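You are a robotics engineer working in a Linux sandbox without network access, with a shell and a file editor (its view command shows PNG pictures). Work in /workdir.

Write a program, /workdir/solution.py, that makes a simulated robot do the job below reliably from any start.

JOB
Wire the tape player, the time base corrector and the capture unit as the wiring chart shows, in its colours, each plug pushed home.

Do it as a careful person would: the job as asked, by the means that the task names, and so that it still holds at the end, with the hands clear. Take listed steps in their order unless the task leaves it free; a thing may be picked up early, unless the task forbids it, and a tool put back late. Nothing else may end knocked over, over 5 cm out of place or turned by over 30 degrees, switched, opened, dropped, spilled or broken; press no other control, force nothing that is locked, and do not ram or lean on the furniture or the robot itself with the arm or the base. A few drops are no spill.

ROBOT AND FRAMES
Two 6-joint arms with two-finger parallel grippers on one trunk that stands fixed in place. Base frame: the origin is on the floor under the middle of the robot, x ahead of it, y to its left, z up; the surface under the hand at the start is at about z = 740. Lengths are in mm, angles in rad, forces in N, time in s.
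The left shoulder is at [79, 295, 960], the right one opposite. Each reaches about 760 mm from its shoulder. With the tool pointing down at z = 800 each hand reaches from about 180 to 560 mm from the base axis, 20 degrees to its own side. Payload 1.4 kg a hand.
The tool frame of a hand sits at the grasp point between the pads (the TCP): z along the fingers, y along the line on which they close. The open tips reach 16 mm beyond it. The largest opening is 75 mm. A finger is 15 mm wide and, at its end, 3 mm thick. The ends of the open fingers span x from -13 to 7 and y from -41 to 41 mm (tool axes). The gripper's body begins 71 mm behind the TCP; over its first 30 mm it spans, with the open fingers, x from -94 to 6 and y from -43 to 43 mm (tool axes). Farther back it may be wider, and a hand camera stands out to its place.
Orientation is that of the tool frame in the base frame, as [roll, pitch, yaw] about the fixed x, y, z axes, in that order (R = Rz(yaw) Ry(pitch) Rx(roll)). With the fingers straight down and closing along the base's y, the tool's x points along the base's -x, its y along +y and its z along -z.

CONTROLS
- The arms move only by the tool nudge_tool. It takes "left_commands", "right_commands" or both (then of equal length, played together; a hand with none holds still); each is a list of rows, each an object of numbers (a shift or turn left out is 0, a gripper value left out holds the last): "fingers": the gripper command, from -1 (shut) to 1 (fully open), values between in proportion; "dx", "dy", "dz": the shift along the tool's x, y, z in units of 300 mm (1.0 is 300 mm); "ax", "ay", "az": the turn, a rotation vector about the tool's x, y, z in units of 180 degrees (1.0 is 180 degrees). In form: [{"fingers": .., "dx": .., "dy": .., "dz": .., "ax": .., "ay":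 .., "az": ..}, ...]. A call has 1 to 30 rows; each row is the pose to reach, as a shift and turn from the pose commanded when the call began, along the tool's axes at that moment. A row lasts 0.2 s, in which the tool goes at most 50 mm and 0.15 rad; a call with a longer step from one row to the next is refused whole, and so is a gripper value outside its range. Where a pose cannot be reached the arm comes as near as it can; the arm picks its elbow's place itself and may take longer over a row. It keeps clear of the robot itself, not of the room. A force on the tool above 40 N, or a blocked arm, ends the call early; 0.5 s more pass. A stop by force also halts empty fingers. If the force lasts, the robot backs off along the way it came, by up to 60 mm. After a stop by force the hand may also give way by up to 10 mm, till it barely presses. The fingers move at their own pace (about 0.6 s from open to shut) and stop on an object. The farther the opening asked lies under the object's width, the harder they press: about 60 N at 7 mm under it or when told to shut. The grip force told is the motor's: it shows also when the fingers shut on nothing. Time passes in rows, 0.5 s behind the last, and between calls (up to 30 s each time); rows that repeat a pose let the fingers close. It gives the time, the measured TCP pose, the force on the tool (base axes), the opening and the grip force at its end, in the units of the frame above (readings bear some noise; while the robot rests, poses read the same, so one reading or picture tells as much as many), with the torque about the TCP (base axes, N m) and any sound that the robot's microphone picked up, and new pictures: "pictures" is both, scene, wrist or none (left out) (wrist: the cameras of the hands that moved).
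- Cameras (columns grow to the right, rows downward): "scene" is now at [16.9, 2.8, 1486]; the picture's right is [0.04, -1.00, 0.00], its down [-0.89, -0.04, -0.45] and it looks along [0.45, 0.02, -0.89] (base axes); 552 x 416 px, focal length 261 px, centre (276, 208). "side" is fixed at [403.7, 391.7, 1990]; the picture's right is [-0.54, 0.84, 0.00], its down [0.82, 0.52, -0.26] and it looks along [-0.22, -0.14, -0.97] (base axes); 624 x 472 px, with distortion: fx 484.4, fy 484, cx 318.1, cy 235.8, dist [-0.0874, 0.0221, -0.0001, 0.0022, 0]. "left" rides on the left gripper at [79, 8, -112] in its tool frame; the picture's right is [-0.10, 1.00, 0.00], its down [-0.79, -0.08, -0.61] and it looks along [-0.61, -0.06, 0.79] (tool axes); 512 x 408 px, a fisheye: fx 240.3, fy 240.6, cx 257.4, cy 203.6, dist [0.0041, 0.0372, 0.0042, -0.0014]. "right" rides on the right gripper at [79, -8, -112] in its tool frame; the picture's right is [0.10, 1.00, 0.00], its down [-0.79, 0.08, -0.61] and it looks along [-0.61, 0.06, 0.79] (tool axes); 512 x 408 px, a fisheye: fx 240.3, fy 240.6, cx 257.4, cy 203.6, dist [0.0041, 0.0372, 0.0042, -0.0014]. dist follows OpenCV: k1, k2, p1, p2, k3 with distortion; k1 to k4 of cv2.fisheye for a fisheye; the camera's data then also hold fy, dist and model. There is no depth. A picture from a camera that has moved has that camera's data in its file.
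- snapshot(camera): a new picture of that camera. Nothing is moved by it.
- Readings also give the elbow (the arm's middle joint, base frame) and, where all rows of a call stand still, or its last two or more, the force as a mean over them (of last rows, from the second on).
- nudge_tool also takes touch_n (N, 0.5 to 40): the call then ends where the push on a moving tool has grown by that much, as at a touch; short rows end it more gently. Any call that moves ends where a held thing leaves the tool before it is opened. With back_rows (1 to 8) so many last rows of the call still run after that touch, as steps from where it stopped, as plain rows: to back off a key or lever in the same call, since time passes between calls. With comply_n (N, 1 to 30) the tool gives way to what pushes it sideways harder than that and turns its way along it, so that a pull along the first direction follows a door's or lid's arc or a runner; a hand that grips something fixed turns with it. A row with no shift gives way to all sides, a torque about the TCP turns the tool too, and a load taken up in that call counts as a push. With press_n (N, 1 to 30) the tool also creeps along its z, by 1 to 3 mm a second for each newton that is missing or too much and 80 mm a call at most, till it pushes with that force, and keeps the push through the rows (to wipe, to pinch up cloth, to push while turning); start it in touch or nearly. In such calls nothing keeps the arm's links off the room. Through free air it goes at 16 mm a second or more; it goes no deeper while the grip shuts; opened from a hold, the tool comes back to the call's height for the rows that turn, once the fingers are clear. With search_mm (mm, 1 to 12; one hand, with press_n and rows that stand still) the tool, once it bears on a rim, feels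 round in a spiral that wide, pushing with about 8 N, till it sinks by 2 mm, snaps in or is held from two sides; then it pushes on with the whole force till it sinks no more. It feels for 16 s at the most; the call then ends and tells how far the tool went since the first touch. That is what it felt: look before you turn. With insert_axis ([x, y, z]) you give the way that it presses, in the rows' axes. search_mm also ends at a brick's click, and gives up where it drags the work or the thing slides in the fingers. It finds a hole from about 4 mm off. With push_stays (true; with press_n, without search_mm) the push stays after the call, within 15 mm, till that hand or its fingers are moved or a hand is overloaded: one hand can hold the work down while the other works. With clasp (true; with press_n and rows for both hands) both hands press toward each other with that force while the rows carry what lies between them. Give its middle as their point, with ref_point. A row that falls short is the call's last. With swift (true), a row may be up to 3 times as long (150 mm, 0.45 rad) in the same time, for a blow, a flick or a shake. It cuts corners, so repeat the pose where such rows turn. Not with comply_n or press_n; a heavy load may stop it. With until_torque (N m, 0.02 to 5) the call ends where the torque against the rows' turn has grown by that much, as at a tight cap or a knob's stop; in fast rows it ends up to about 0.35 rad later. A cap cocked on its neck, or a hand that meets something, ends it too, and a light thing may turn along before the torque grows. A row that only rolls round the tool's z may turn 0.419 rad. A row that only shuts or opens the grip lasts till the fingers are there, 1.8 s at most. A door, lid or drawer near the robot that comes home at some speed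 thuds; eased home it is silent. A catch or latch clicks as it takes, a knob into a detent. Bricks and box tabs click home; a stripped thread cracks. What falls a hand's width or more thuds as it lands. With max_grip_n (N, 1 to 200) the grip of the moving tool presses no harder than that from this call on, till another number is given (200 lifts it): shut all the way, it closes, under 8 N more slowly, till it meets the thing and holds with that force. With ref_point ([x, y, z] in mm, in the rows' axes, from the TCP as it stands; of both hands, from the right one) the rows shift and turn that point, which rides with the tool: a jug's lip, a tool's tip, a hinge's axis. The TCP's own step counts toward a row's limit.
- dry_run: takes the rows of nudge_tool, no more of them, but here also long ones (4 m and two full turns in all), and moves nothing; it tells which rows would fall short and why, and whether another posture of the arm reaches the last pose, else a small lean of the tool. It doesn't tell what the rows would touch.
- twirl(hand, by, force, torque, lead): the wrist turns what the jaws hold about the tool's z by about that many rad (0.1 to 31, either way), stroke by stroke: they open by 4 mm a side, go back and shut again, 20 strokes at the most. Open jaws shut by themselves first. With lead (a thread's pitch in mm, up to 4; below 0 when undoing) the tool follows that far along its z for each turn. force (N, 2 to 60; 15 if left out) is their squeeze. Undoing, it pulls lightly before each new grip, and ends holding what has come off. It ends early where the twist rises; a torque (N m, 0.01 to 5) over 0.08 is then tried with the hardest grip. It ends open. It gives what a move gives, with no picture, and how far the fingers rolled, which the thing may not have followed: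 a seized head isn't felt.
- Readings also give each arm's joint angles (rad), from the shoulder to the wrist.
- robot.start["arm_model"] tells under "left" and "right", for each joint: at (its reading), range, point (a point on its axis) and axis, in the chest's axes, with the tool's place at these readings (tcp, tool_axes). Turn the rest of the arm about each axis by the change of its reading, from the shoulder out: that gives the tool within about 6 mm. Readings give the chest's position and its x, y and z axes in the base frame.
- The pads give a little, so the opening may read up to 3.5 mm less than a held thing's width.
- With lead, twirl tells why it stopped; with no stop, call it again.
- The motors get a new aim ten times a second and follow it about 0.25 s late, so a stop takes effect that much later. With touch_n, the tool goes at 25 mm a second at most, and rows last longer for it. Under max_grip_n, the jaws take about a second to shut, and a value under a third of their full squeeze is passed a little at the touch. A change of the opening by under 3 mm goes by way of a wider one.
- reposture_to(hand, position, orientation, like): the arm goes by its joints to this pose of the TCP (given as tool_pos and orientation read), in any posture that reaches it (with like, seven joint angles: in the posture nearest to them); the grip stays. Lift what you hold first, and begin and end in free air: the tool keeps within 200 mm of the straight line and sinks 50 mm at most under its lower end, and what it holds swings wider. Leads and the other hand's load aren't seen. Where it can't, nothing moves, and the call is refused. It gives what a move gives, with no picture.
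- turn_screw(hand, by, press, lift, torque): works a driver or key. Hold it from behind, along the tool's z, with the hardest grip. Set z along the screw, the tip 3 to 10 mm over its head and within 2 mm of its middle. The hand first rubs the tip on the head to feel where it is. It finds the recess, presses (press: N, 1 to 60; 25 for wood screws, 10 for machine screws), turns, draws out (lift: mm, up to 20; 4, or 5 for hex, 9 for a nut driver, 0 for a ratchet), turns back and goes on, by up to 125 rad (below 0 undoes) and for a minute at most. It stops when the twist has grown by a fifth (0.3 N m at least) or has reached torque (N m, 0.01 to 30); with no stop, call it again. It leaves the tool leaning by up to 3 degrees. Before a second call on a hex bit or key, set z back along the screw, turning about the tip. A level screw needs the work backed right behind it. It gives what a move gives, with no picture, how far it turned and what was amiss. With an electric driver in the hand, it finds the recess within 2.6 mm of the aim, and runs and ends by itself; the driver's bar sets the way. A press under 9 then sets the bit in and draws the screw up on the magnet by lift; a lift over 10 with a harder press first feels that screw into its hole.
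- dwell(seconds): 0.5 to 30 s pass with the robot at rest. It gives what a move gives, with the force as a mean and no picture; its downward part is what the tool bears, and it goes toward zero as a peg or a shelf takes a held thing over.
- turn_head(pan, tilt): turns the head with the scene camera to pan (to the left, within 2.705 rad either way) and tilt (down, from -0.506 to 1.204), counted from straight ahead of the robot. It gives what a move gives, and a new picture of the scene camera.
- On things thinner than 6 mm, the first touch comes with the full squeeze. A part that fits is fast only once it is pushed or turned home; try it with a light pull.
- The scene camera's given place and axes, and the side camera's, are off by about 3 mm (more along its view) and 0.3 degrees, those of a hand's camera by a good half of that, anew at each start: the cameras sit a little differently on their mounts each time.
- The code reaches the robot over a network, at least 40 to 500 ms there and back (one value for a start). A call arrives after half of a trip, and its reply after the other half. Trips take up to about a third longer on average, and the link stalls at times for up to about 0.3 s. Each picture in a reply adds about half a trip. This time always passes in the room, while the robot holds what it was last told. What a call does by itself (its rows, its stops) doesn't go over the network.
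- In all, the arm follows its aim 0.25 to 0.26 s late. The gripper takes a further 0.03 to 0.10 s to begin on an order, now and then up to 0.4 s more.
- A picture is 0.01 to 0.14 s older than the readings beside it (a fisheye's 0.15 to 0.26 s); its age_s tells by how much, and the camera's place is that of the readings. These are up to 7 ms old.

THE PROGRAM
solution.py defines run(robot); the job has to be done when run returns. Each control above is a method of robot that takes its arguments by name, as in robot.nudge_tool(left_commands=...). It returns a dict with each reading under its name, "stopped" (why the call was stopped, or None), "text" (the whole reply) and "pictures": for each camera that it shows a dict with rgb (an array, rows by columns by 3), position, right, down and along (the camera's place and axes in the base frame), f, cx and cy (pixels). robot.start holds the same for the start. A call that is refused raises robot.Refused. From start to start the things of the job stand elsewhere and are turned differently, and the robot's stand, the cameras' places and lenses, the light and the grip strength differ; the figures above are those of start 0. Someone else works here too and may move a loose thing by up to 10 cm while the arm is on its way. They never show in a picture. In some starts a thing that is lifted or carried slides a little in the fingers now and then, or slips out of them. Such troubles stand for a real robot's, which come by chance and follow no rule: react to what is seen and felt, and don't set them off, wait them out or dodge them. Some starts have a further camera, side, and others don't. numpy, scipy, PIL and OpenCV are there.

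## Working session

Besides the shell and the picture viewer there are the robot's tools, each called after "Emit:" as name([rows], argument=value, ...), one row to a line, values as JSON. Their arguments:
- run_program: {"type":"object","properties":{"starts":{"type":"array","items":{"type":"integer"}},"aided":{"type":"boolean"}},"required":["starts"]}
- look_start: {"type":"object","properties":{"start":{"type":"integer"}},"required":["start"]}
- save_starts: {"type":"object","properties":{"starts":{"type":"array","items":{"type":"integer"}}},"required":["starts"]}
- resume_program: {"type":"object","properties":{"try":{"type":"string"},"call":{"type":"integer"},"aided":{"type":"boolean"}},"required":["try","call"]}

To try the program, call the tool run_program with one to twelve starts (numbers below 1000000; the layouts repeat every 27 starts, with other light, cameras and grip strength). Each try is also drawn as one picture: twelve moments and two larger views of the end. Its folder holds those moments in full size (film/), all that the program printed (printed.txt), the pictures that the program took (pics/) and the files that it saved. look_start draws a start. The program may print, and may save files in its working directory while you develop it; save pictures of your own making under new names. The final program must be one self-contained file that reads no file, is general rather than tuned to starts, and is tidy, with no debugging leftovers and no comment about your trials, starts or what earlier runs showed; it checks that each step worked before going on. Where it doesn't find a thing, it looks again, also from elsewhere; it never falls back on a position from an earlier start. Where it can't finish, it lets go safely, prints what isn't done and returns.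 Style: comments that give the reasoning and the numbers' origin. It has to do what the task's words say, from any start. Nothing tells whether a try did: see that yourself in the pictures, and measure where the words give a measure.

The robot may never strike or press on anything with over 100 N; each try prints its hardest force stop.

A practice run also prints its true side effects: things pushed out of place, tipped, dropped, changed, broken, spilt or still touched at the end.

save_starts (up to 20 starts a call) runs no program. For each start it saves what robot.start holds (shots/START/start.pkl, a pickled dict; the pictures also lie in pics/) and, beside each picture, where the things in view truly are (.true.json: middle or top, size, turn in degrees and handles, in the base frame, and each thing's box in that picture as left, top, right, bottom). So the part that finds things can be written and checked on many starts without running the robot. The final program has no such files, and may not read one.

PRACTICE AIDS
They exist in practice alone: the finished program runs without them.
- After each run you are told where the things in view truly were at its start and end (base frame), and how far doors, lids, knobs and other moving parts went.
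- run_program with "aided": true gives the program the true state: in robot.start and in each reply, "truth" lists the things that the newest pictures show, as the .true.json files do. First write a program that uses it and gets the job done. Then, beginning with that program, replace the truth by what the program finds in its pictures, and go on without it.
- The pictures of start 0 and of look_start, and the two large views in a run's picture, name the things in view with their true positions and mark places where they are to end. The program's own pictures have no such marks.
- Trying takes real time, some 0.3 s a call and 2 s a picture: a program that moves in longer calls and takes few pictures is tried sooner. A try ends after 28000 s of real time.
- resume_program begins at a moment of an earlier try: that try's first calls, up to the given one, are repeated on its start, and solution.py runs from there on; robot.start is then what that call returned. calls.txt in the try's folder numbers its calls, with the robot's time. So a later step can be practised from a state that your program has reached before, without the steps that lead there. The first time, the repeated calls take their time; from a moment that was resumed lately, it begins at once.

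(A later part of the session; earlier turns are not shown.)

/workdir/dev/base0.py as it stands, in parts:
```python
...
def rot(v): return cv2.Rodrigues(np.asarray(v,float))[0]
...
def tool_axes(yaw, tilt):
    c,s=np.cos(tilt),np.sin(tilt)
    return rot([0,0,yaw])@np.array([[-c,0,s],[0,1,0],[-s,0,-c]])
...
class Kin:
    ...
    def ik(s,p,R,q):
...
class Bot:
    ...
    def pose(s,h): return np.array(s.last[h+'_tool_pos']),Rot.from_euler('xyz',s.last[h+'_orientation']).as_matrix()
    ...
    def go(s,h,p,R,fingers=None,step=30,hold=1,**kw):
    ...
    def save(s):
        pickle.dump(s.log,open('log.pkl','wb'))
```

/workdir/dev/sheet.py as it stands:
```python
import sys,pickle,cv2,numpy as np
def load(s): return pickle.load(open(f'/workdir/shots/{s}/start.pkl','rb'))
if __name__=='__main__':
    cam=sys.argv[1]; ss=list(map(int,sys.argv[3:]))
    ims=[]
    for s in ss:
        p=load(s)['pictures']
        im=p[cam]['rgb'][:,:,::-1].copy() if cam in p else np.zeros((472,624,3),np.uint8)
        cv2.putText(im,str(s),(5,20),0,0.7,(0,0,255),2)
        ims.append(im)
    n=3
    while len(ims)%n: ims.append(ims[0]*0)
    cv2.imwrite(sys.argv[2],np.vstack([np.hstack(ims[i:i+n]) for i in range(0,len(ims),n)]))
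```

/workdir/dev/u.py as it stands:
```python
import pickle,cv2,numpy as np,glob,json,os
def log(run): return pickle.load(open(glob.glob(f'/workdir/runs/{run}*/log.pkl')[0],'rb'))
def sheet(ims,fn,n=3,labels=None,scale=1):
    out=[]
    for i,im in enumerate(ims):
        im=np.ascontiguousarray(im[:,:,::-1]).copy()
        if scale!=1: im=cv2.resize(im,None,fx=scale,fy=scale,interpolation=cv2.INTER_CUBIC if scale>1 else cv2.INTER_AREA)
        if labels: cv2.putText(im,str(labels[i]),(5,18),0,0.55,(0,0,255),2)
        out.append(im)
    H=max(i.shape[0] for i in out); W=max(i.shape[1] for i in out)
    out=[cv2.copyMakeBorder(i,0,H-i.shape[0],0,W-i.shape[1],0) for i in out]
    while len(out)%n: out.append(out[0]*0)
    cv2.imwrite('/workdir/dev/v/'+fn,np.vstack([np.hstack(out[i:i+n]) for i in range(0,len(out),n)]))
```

View /workdir/dev/v/a.png

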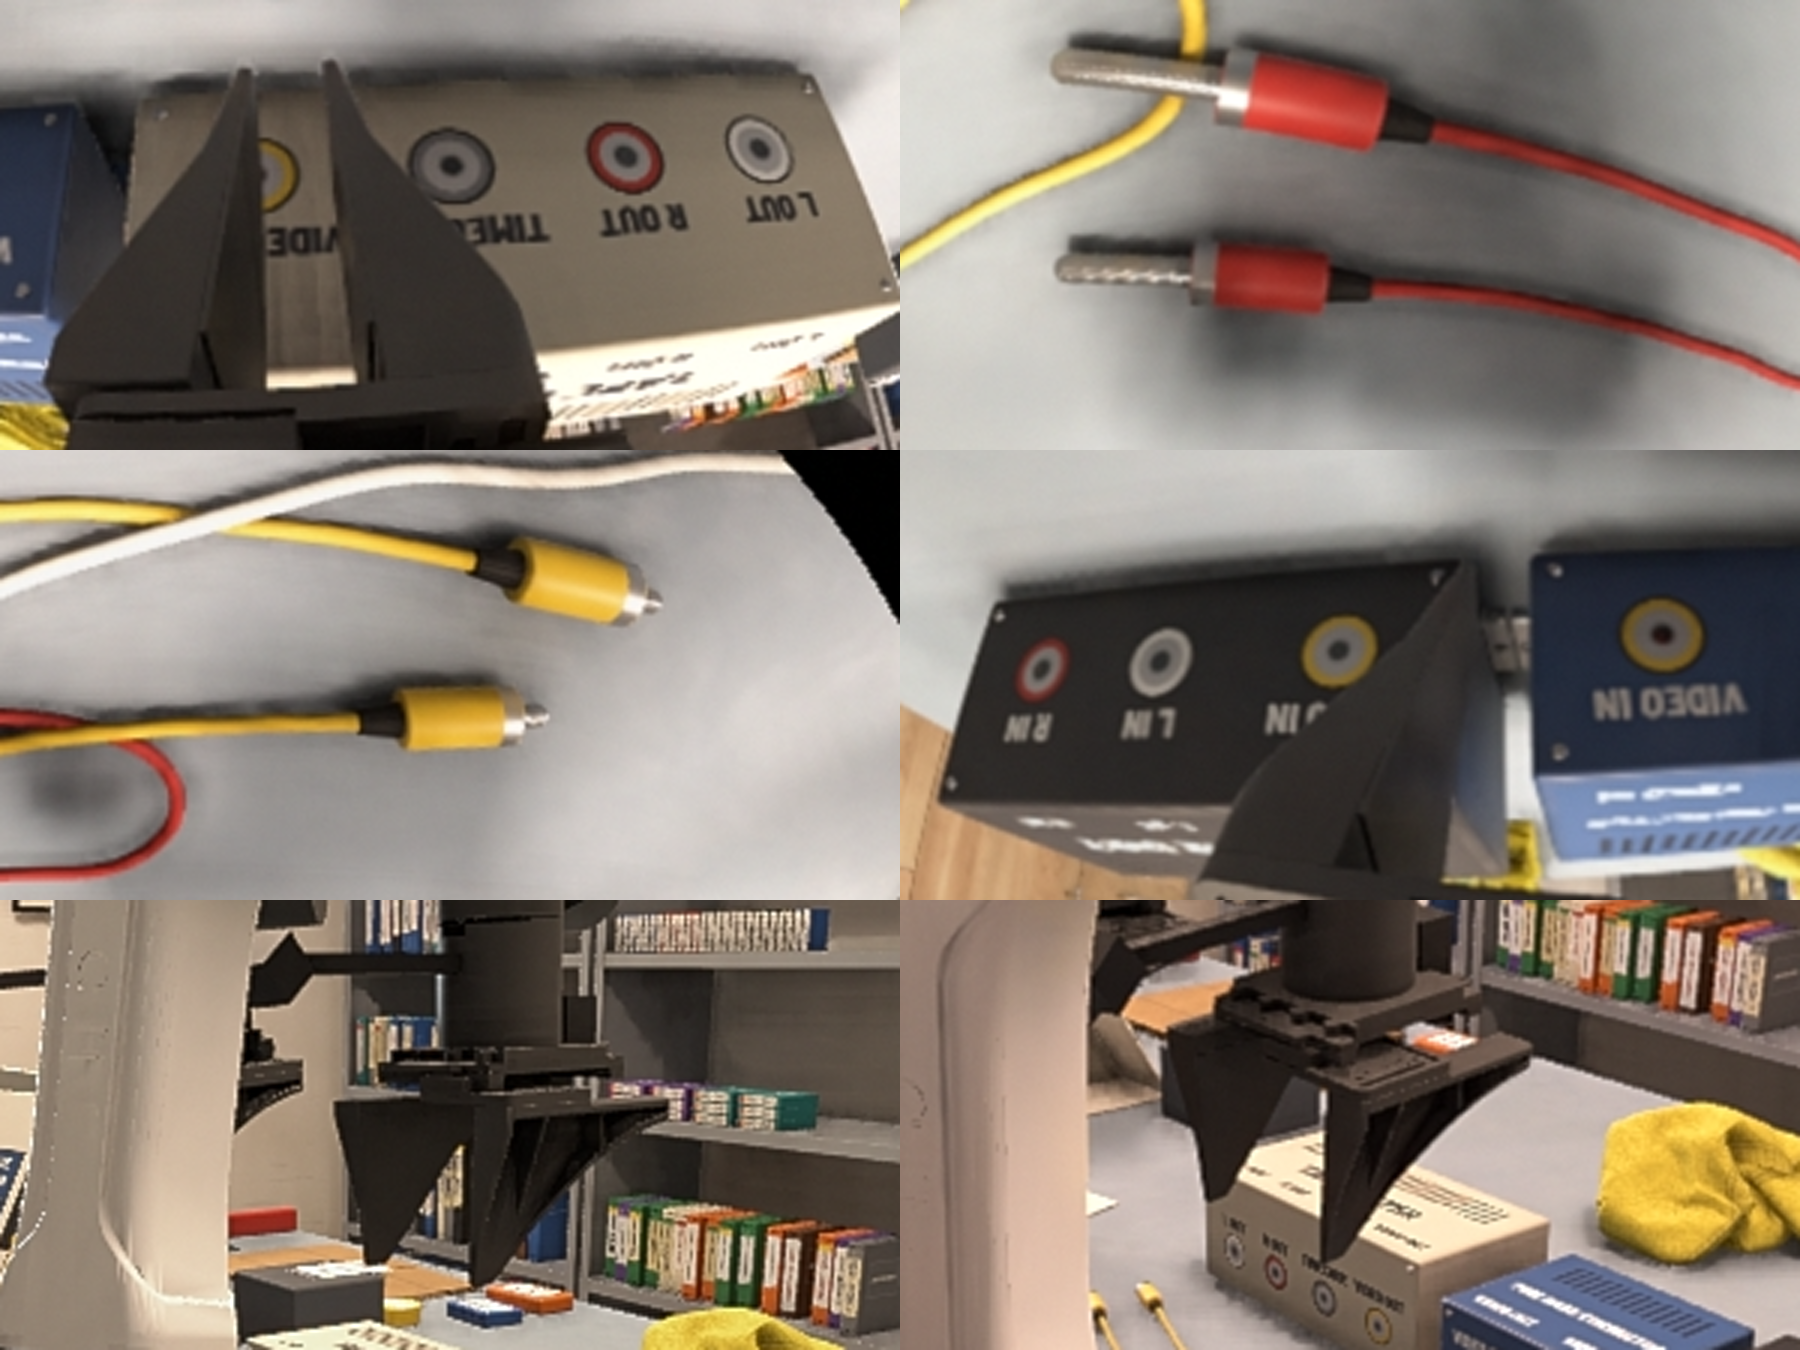

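```bash
cd /workdir/dev; cat >> u.py <<'E'
from scipy.spatial.transform import Rotation as Ro
from scipy.optimize import least_squares
np.set_printoptions(suppress=True,linewidth=170,precision=2)
def camR(p): return Ro.from_matrix(np.array([p['right'],p['down'],p['along']]).T).as_matrix()
def projc(p,c):
    if p.get('model')=='fisheye':
        r=np.hypot(c[...,0],c[...,1])+1e-9; th=np.arctan2(r,c[...,2]); k=p['dist']
        d=th*(1+k[0]*th**2+k[1]*th**4+k[2]*th**6+k[3]*th**8)
        return np.stack([p['cx']+p['f']*d*c[...,0]/r,p['cy']+p['fy']*d*c[...,1]/r],-1)
    x=c[...,0]/c[...,2]; y=c[...,1]/c[...,2]
    if 'dist' in p:
        k1,k2,p1,p2,k3=p['dist']; r2=x*x+y*y; g=1+k1*r2+k2*r2**2+k3*r2**3
        x,y=x*g+2*p1*x*y+p2*(r2+2*x*x),y*g+p1*(r2+2*y*y)+2*p2*x*y
    return np.stack([p['cx']+p['f']*x,p['cy']+p.get('fy',p['f'])*y],-1)
def proj(p,X,R=None,t=None):
    R=camR(p) if R is None else R; t=p['position'] if t is None else t
    return projc(p,(np.asarray(X,float)-t)@R)
def rect(p,o,a,b,ra,rb,s,R=None,t=None):
    A,B=np.meshgrid(np.arange(*ra,s),np.arange(*rb,s))
    X=np.array(o)+A[...,None]*np.array(a)+B[...,None]*np.array(b)
    u=proj(p,X,R,t).astype(np.float32)
    return cv2.remap(p['rgb'],u[...,0],u[...,1],cv2.INTER_CUBIC)
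E
python3 -c "
from u import *
L=log('004')
I=[3,4,5,6,7,12,13,14]
ims=[rect(L[i]['pictures'][L[i]['hand']],[455,0,765],[0,-1,0],[0,0,-1],(-330,330),(-65,45),0.5) for i in I]
sheet(ims,'a.png',1,I)
"
```

```text
(no output)
```

View /workdir/dev/v/a.png

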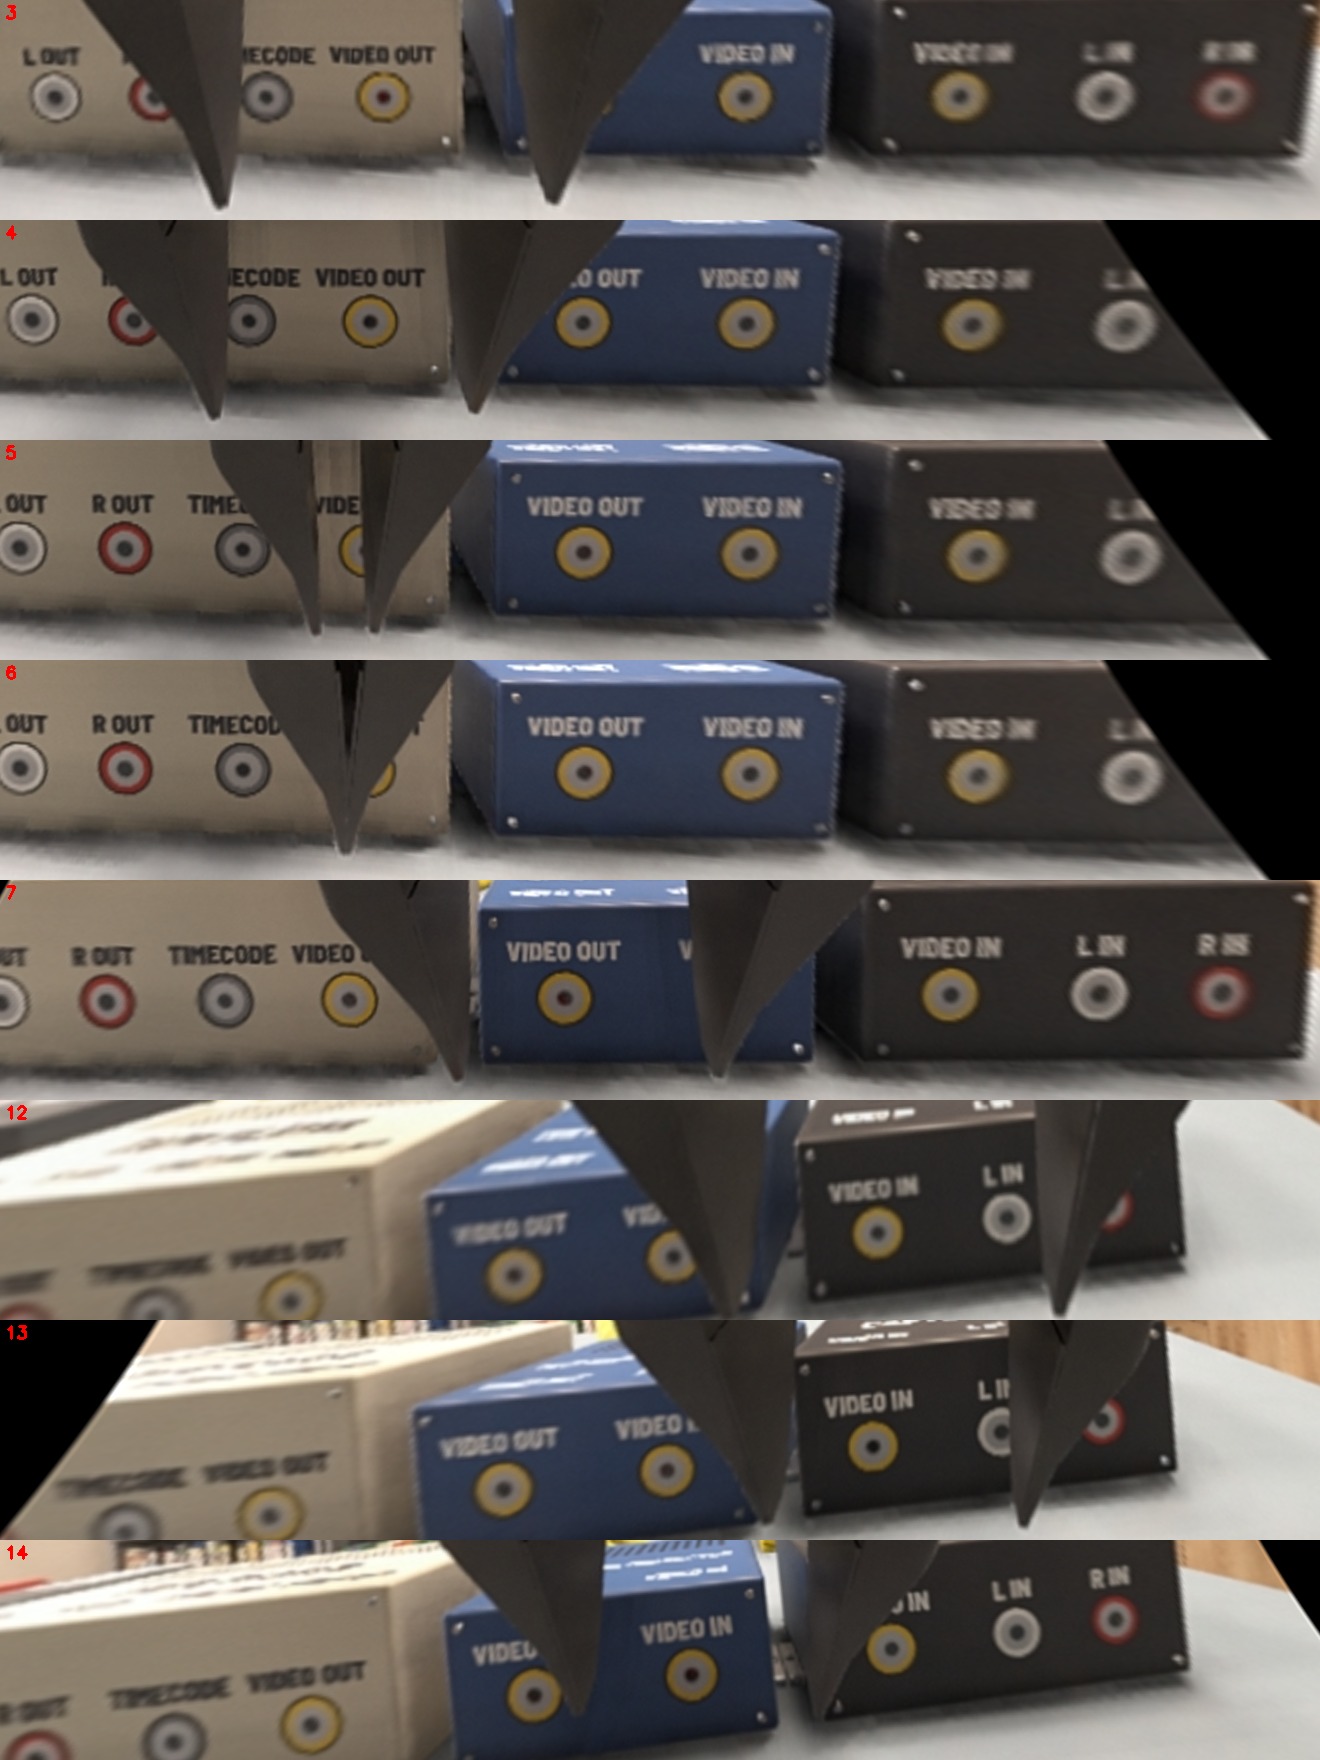

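```bash
cd /workdir/dev; cat > ba0.py <<'E'
from u import *
L=log('004')
I=[3,4,5,6,7,12,13,14]
obs={3:dict(LO=(55,97),TC=(266,97),VO=(383,97),TI=(745,97),CV=(959,97),LI=(1105,96),RI=(1224,96),PBR=(446,141),TBL=(521,143),TTR=(819,27),TBR=(813,146),CTL=(894,12),CBL=(890,143),CTR=(1310,10),CBR=(1290,146)),
4:dict(LO=(32,320),TC=(249,321),VO=(370,322),TO=(582,323),TI=(746,324),CV=(972,325),LI=(1125,326),PBR=(434,369),TBL=(513,372),TTR=(824,248),TBR=(820,373),CTL=(912,236),CBL=(897,375)),
5:dict(LO=(20,548),RO=(125,549),TC=(242,550),TO=(583,552),TI=(749,554),CV=(977,555),LI=(1131,557),PBR=(431,599),TTL=(516,478),TBL=(513,603),TTR=(828,479),TBR=(820,608),CTL=(916,465),CBL=(904,607)),
7:dict(RO=(106,1001),TC=(224,1001),VO=(349,1000),TO=(564,998),CV=(950,995),LI=(1099,993),RI=(1222,992),TTL=(493,922),TBL=(496,1049),TBR=(798,1048),CTL=(884,904),CBL=(883,1049),CTR=(1301,898),CBR=(1298,1049)),
12:dict(VO=(291,1301),TO=(514,1276),CV=(877,1232),LI=(1006,1218),PTR=(354,1181),TTL=(439,1208),CTL=(810,1155),CBL=(821,1289),CBR=(1177,1248)),
13:dict(VO=(269,1517),TO=(503,1489),TI=(667,1470),CV=(872,1446),PTR=(337,1392),TTL=(425,1420),CTL=(810,1368),CBL=(817,1504),CTR=(1154,1333),CBR=(1165,1460)),
14:dict(TC=(173,1741),VO=(311,1725),TI=(691,1674),CV=(891,1648),LI=(1017,1632),RI=(1115,1620),PTR=(373,1602),TTL=(458,1628),TTR=(750,1594),TBR=(761,1717),CBL=(837,1707),CBR=(1178,1659))}
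pic={i:L[i]['pictures'][L[i]['hand']] for i in I}
O=[]
for i,d in obs.items():
    for k,(x,y) in d.items():
        y-=220*I.index(i); X=np.array([455,330-x*.5,765+65-y*.5]); O.append((i,k,proj(pic[i],X)))
T=L[0]['truth']
plugs=[]
for t in T:
    if 'plug' in t['name'] and 'white' not in t['name']:
        c=np.array(t['centre']); a=np.radians(t['yaw']+90); d=np.array([np.cos(a),np.sin(a),0]); d*=np.sign(d[1]*c[1]); plugs.append((t['name'][0],c,d))
P=[]
for i in obs:
    im=pic[i]['rgb'].astype(float); s=im.sum(2)+30
    for col,m in (('y',(im[...,1]-im[...,2])/s>0.17),('r',(im[...,0]-im[...,1])/s>0.22)):
        dt=cv2.distanceTransform(m.astype(np.uint8),cv2.DIST_L2,5)
        for j,(c_,c,d) in enumerate(plugs):
            if c_!=col: continue
            b=c-d*(3 if col=='y' else 13); u=proj(pic[i],b); r=240*7/np.linalg.norm(b-pic[i]['position'])
            k=cv2.getStructuringElement(cv2.MORPH_ELLIPSE,(int(r*1.1)|1,)*2)
            n,lab,st,ce=cv2.connectedComponentsWithStats(cv2.morphologyEx(m.astype(np.uint8),cv2.MORPH_OPEN,k))
            if n<2: continue
            dd=np.linalg.norm(ce[1:]-u,axis=1); q=dd.argmin()+1
            if dd.min()<28 and np.linalg.norm(ce[q]-[257,203])<250 and ce[q][1]>20: P.append((i,j,ce[q]))
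names=sorted({o[1] for o in O}); ids=list(obs)
def unpack(x): return {i:(Ro.from_rotvec(x[6*n:6*n+3]).as_matrix()@camR(pic[i]),pic[i]['position']+x[6*n+3:6*n+6]) for n,i in enumerate(ids)},dict(zip(names,x[6*len(ids):-2].reshape(-1,3)))
def f(x):
    C,X=unpack(x); r=[proj(pic[i],X[k],*C[i])-u for i,k,u in O]
    r+=[(proj(pic[i],plugs[j][1]-plugs[j][2]*x[-2+(plugs[j][0]=='r')],*C[i])-u)*.5 for i,j,u in P]
    return np.r_[np.ravel(r),(x[:6*len(ids)].reshape(-1,6)/[.2,.2,.2,40,40,40]).ravel()]
x0=np.r_[np.zeros(6*len(ids)),np.ravel([[420,0,765]]*len(names)),3,13]
for n,k in enumerate(names):
    i,_,u=[o for o in O if o[1]==k][0]; x,y=obs[i][k]; x0[6*len(ids)+3*n+1]=(330-x*.5)*.85
r=least_squares(f,x0,loss='soft_l1',f_scale=.5,x_scale='jac')
C,X=unpack(r.x); print(len(P),np.abs(r.fun).mean(),r.x[-2:]); print(r.fun[2*len(O):2*len(O)+2*len(P)])
for n,i in enumerate(ids): print(i,np.degrees(r.x[6*n:6*n+3]),r.x[6*n+3:6*n+6])
a=X['RI']-X['LO']; a/=np.linalg.norm(a); print(a,X['LO']); b=np.cross([0,0,1],a)
for k in sorted(names,key=lambda k:X[k]@a): print(k,np.array([(X[k]-X['LO'])@a,(X[k]-X['LO'])@b,X[k][2]]))
pickle.dump((C,X),open('ba0.pkl','wb'))
E
python3 ba0.py
```

```text
12 0.2959158623625858 [ 2.52 10.61]
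[  0.39  -0.35 -11.76  16.24   0.51   0.08   0.21   0.2   -0.04  -0.43   0.08   0.28  -0.28  -0.49   0.19   0.39   0.1    0.42   0.44  -1.77  -0.05  -0.24  -0.34   0.22]
3 [2.03 3.84 2.49] [-1.54  1.27  6.84]
4 [1.31 3.88 2.42] [-1.09 -1.09  6.01]
5 [1.   3.25 2.13] [ 2.22 -1.78  5.86]
7 [1.73 1.43 1.82] [4.39 1.11 0.33]
12 [ 5.3  -0.73 -2.4 ] [-13.02  -4.64  -0.19]
13 [ 5.26 -1.   -3.31] [-15.32   0.17  -0.31]
14 [ 6.34 -0.83 -2.53] [-9.74  0.7   1.86]
[ 0.01 -1.   -0.01] [433.78 317.77 780.06]
LO [  0.     0.   780.06]
RO [ 51.43  -2.55 781.01]
TC [105.21  -1.31 779.79]
VO [161.82  -0.28 778.4 ]
PBR [192.07   2.36 753.96]
PTR [192.88  -0.79 829.37]
TBL [227.89  -0.05 754.36]
TTL [228.18  -0.42 812.49]
TO [258.87   0.15 777.43]
TI [330.97   0.06 776.88]
TBR [361.38  -1.39 753.83]
TTR [362.23  -0.41 810.91]
CBL [398.46   0.31 752.25]
CTL [399.55   0.75 816.33]
CV [427.01  -0.12 776.18]
LI [490.07  -0.22 775.6 ]
RI [541.24   0.   774.93]
CTR [572.87   0.03 815.04]
CBR [573.42   0.93 750.06]
```

```bash
cd /workdir/dev; python3 -c "
from u import *
from sheet import load
L=log('004'); C,X=pickle.load(open('ba0.pkl','rb'))
ims=[]
for i,k in [(7,'TO'),(4,'VO'),(5,'RO'),(5,'TC'),(5,'LO'),(13,'CV'),(14,'LI'),(14,'RI')]:
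    p=L[i]['pictures'][L[i]['hand']]
    im=rect(p,X[k],[0,-1,0],[0,0,-1],(-20,20),(-28,20),0.2,*C[i]); ims.append(im)
    yy,xx=np.mgrid[:240,:200]; r=np.hypot(yy-140,xx-100)*.2
    print(k,[tuple(int(v) for v in im[(r>=a-.4)&(r<a+.4)].mean(0)) for a in range(0,15)])
sheet(ims,'a.png',8)
# plate corners from two fixed cameras
"

```

```text
TO [(47, 27, 25), (44, 25, 23), (45, 30, 28), (62, 51, 49), (90, 80, 77), (101, 92, 89), (102, 93, 88), (104, 92, 82), (109, 93, 68), (117, 94, 50), (121, 95, 42), (100, 79, 37), (54, 43, 24), (34, 34, 36), (36, 41, 54)]
VO [(26, 25, 23), (26, 24, 21), (31, 28, 25), (57, 51, 48), (88, 81, 78), (101, 94, 90), (103, 94, 89), (105, 94, 83), (110, 94, 69), (118, 96, 53), (121, 95, 44), (101, 79, 36), (65, 51, 24), (75, 64, 49), (100, 89, 77)]
RO [(48, 46, 46), (46, 44, 43), (44, 43, 41), (55, 52, 50), (86, 81, 78), (108, 102, 98), (115, 107, 102), (121, 104, 99), (120, 88, 83), (105, 56, 50), (97, 41, 36), (80, 35, 29), (69, 41, 34), (93, 78, 67), (116, 104, 91)]
TC [(33, 31, 30), (30, 29, 28), (33, 31, 29), (57, 52, 49), (89, 83, 79), (103, 95, 91), (104, 96, 92), (104, 96, 92), (95, 88, 85), (78, 71, 68), (68, 63, 61), (57, 52, 49), (50, 44, 38), (76, 68, 59), (97, 87, 76)]
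LO [(49, 47, 46), (47, 45, 43), (46, 43, 41), (60, 56, 53), (92, 86, 83), (117, 110, 106), (123, 116, 110), (124, 116, 109), (134, 125, 117), (153, 143, 134), (159, 149, 140), (134, 124, 115), (89, 80, 70), (90, 80, 69), (120, 109, 94)]
CV [(19, 19, 18), (20, 19, 18), (29, 28, 26), (57, 54, 51), (87, 83, 80), (101, 96, 93), (104, 98, 93), (106, 97, 85), (112, 98, 72), (120, 100, 56), (123, 100, 47), (104, 85, 39), (64, 51, 24), (37, 31, 20), (33, 31, 28)]
LI [(42, 43, 41), (42, 42, 40), (44, 43, 41), (58, 56, 53), (85, 82, 78), (105, 100, 96), (112, 106, 101), (114, 107, 101), (123, 116, 109), (139, 131, 123), (143, 136, 127), (120, 114, 107), (75, 70, 65), (43, 39, 36), (37, 34, 32)]
RI [(48, 45, 41), (48, 46, 42), (52, 50, 45), (66, 63, 58), (90, 85, 81), (110, 103, 98), (121, 110, 105), (125, 106, 100), (122, 91, 85), (110, 68, 63), (98, 51, 46), (84, 42, 38), (65, 37, 33), (51, 35, 32), (45, 37, 35)]
```

View /workdir/dev/v/a.png

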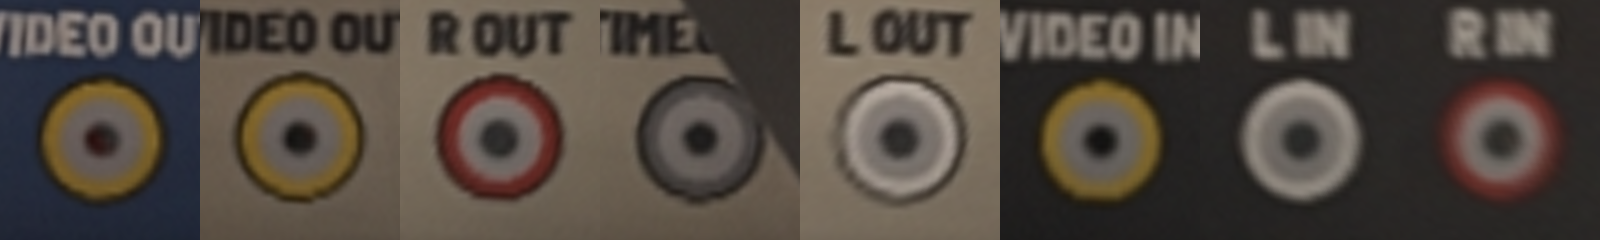

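```bash
cd /workdir; cat > dev/vis0.py <<'E'
from scipy.optimize import least_squares
SOCK=np.array([0,51.4,105.2,161.8,258.9,331,427,490,541.2]); SOCK_Z=772.
KIND='wrgyyyywr'
INK=dict(w=(160,150,140),r=(100,40,35),g=(68,63,61),y=(122,96,42))
PANEL=[(115,103,88)]*4+[(36,44,66)]*2+[(36,34,32)]*3
class View:
    def __init__(s,p):
        s.p=p; s.rgb=p['rgb']; s.t=np.array(p['position'],float)
        s.R=Rot.from_matrix(np.array([p['right'],p['down'],p['along']]).T).as_matrix()
    def pix(s,X):
        c=(np.asarray(X,float)-s.t)@s.R; p=s.p
        r=np.hypot(c[...,0],c[...,1])+1e-9; th=np.arctan2(r,c[...,2]); k=p['dist']; t2=th*th
        d=th*(1+t2*(k[0]+t2*(k[1]+t2*(k[2]+t2*k[3]))))/r
        return np.stack([p['cx']+p['f']*d*c[...,0],p['cy']+p['fy']*d*c[...,1]],-1)
    def flat(s,o,a,b,ra,rb,step):
        A,B=np.meshgrid(np.arange(ra[0],ra[1]+1e-6,step),np.arange(rb[0],rb[1]+1e-6,step))
        u=s.pix(np.array(o)+A[...,None]*np.array(a)+B[...,None]*np.array(b)).astype(np.float32)
        return cv2.remap(s.rgb,u[...,0],u[...,1],cv2.INTER_LINEAR)
def ring_template(i,step,blur=1.0):
    n=int(round(14/step)); g=np.arange(-n*4,n*4+1)*step/4; r=np.hypot(*np.meshgrid(g,g))
    T=np.zeros(r.shape+(3,),np.float32)+PANEL[i]
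    for rad,col in((12.6,(30,28,26)),(11.3,INK[KIND[i]]),(8,(108,100,95)),(3.5,(35,33,31))): T[r<rad]=col
    return np.ascontiguousarray(cv2.GaussianBlur(T,(0,0),blur*4/step)[::4,::4]).astype(np.float32)
def find_row(v):
    cands=[]
    for x in (410,450,495,545,600):
        step=1.5
        im=v.flat([x,0,SOCK_Z],[0,-1,0],[0,0,-1],(-450,450),(-90,90),step).astype(np.float32)
        for i in (0,1,2,3,4,6,7,8):
            T=ring_template(i,step,1.5); m=cv2.matchTemplate(im,T,cv2.TM_CCOEFF_NORMED)
            ys,xs=np.nonzero((m>0.62)&(m==cv2.dilate(m,np.ones((9,9)))))
            for a,b in zip(xs,ys):
                X=np.array([x,450-(a+T.shape[0]//2)*step,SOCK_Z+90-(b+T.shape[0]//2)*step])
                cands.append((m[b,a],i,X))
    cands.sort(key=lambda c:-c[0]); C=[]
    for sc,i,X in cands:
        u=v.pix(X)
        if all(np.linalg.norm(u-c[2])>5 for c in C): C.append((sc,i,u,X))
    C=C[:20]; best=(0,)
    U=np.array([c[2] for c in C]); ok=np.array([[KIND[c[1]]==k or {KIND[c[1]],k}=={'w','g'} for c in C] for k in KIND])
    for a in range(len(C)):
      for b in range(len(C)):
        for i in np.nonzero(ok[:,a])[0]:
          for j in np.nonzero(ok[:,b])[0]:
            if a==b or j<i+2: continue
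            da,db=[(c[3]-v.t)/np.linalg.norm(c[3]-v.t) for c in (C[a],C[b])]
            if max(da[2],db[2])>-.1: continue
            A,B=[v.t+d*(SOCK_Z-v.t[2])/d[2] for d in (da,db)]
            e=(B-A)/(SOCK[j]-SOCK[i])
            if not .7<-e[1]<1.4 or abs(e[0])>.7: continue
            d=np.linalg.norm(v.pix(A+np.outer(SOCK-SOCK[i],e))[:,None]-U,axis=2)+99*~ok
            sc=np.sum(np.exp(-(d.min(1)/6)**2))
            if sc>best[0]: best=(sc,d)
    d=best[1]
    return {i:U[d[i].argmin()] for i in range(9) if d[i].min()<10}
def fit_row(views,marks):
    def sock(x): return np.c_[x[0]+(SOCK-270)*np.sin(x[2]),x[1]-(SOCK-270)*np.cos(x[2]),SOCK*0+SOCK_Z]
    base=[(v.R.copy(),v.t.copy()) for v in views]
    def f(x):
        r=[]
        for n,(v,m) in enumerate(zip(views,marks)):
            e=x[3+6*n:9+6*n]; v.R=rot(e[:3])@base[n][0]; v.t=base[n][1]+e[3:]
            r+=[(v.pix(sock(x)[list(m)])-list(m.values())).ravel(),e/[.05,.05,.05,7,7,7]]
        return np.concatenate(r)
    r=least_squares(f,np.r_[480,0,0,np.zeros(6*len(views))],loss='soft_l1',x_scale='jac'); f(r.x)
    return r.x,np.abs(r.fun).mean()
E
cat dev/base0.py dev/vis0.py > solution.py; cat >> solution.py <<'E'
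def run(robot):
    b=Bot(robot); D=np.radians; rng=np.random.default_rng(int(robot.start['left_tool_pos'][0]*10))
    try:
        views=[]
        for h,sg in (('left',1),('right',-1)):
            p=b.pose(h)[0]; b.go(h,[300,sg*300,990],tool_axes(0,0))
        for h,sg in (('left',1),('right',-1)):
            r=b.go(h,[340,sg*120,910],tool_axes(0,D(33)),hold=3,pictures='wrist'); views.append(View(r['pictures'][h]))
        marks=[find_row(v) for v in views]; x,e=fit_row(views,marks); print([list(m) for m in marks],x,e)
        b.log[0]['row']=x
        Rr=rot([0,0,x[2]]); o=np.r_[x[:2],740]
        b.go('right',[300,-330,990],tool_axes(0,0))
        for h,sg in (('left',1),('right',-1)):
            for d,y,z,yaw,tilt in [(70,230,45,0,35),(70,110,45,0,35),(70,0,45,0,35),(70,-80,45,0,35),(130,-20,120,0,30),(90,60,170,0,10),(130,150,130,-20,25),(110,260,130,-45,20),(130,240,110,50,25),(130,140,70,65,30),(110,40,100,40,20),(100,120,60,-40,35),(70,170,45,0,35)]:
                p=o+Rr@[-d,sg*y,z]; R=tool_axes(x[2]+sg*D(yaw),D(tilt))
                q,err=b.kin[h].ik(p,R,b.q(h))
                if err>0 or p[0]<310: print('skip',p); continue
                b.go(h,p,R,fingers=-0.6,hold=3,pictures='wrist')
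            b.go(h,[300,sg*330,990],tool_axes(0,0))
        robot.snapshot(camera='scene')
    finally: b.save()
E
cd dev; cat base0.py vis0.py > lib0.py; python3 -c "
from u import *
from lib0 import *
import time
L=log('004')
for i in [1,2,3,12]:
    t=time.time(); v=View(L[i]['pictures'][L[i]['hand']]); m=find_row(v); print(i,list(m),fit_row([v],[m]),time.time()-t)
"
```

```text
1 [5, 6, 7, 8] (array([406.12,  63.8 ,   0.1 ,   0.05,  -0.03,   0.  ,  -0.  ,   0.  ,   2.34]), np.float64(0.21342599488106032)) 0.5086438655853271
2 [0, 2, 3, 5, 6, 7, 8] (array([435.64,  36.69,  -0.02,   0.03,   0.04,   0.  ,  -0.  ,   0.  ,  -3.09]), np.float64(0.16050231729572623)) 0.484039306640625
3 [0, 2, 3, 5, 6, 7, 8] (array([434.52,  35.86,  -0.04,   0.03,   0.05,   0.  ,  -0.  ,  -0.  ,  -3.57]), np.float64(0.25457125164035804)) 0.5083189010620117
12 [0, 1, 2, 3, 4, 5] (array([440.7 ,  61.24,   0.06,   0.08,  -0.  ,   0.  ,   0.  ,   0.  ,   0.52]), np.float64(0.16403413830184121)) 0.48622727394104004
```

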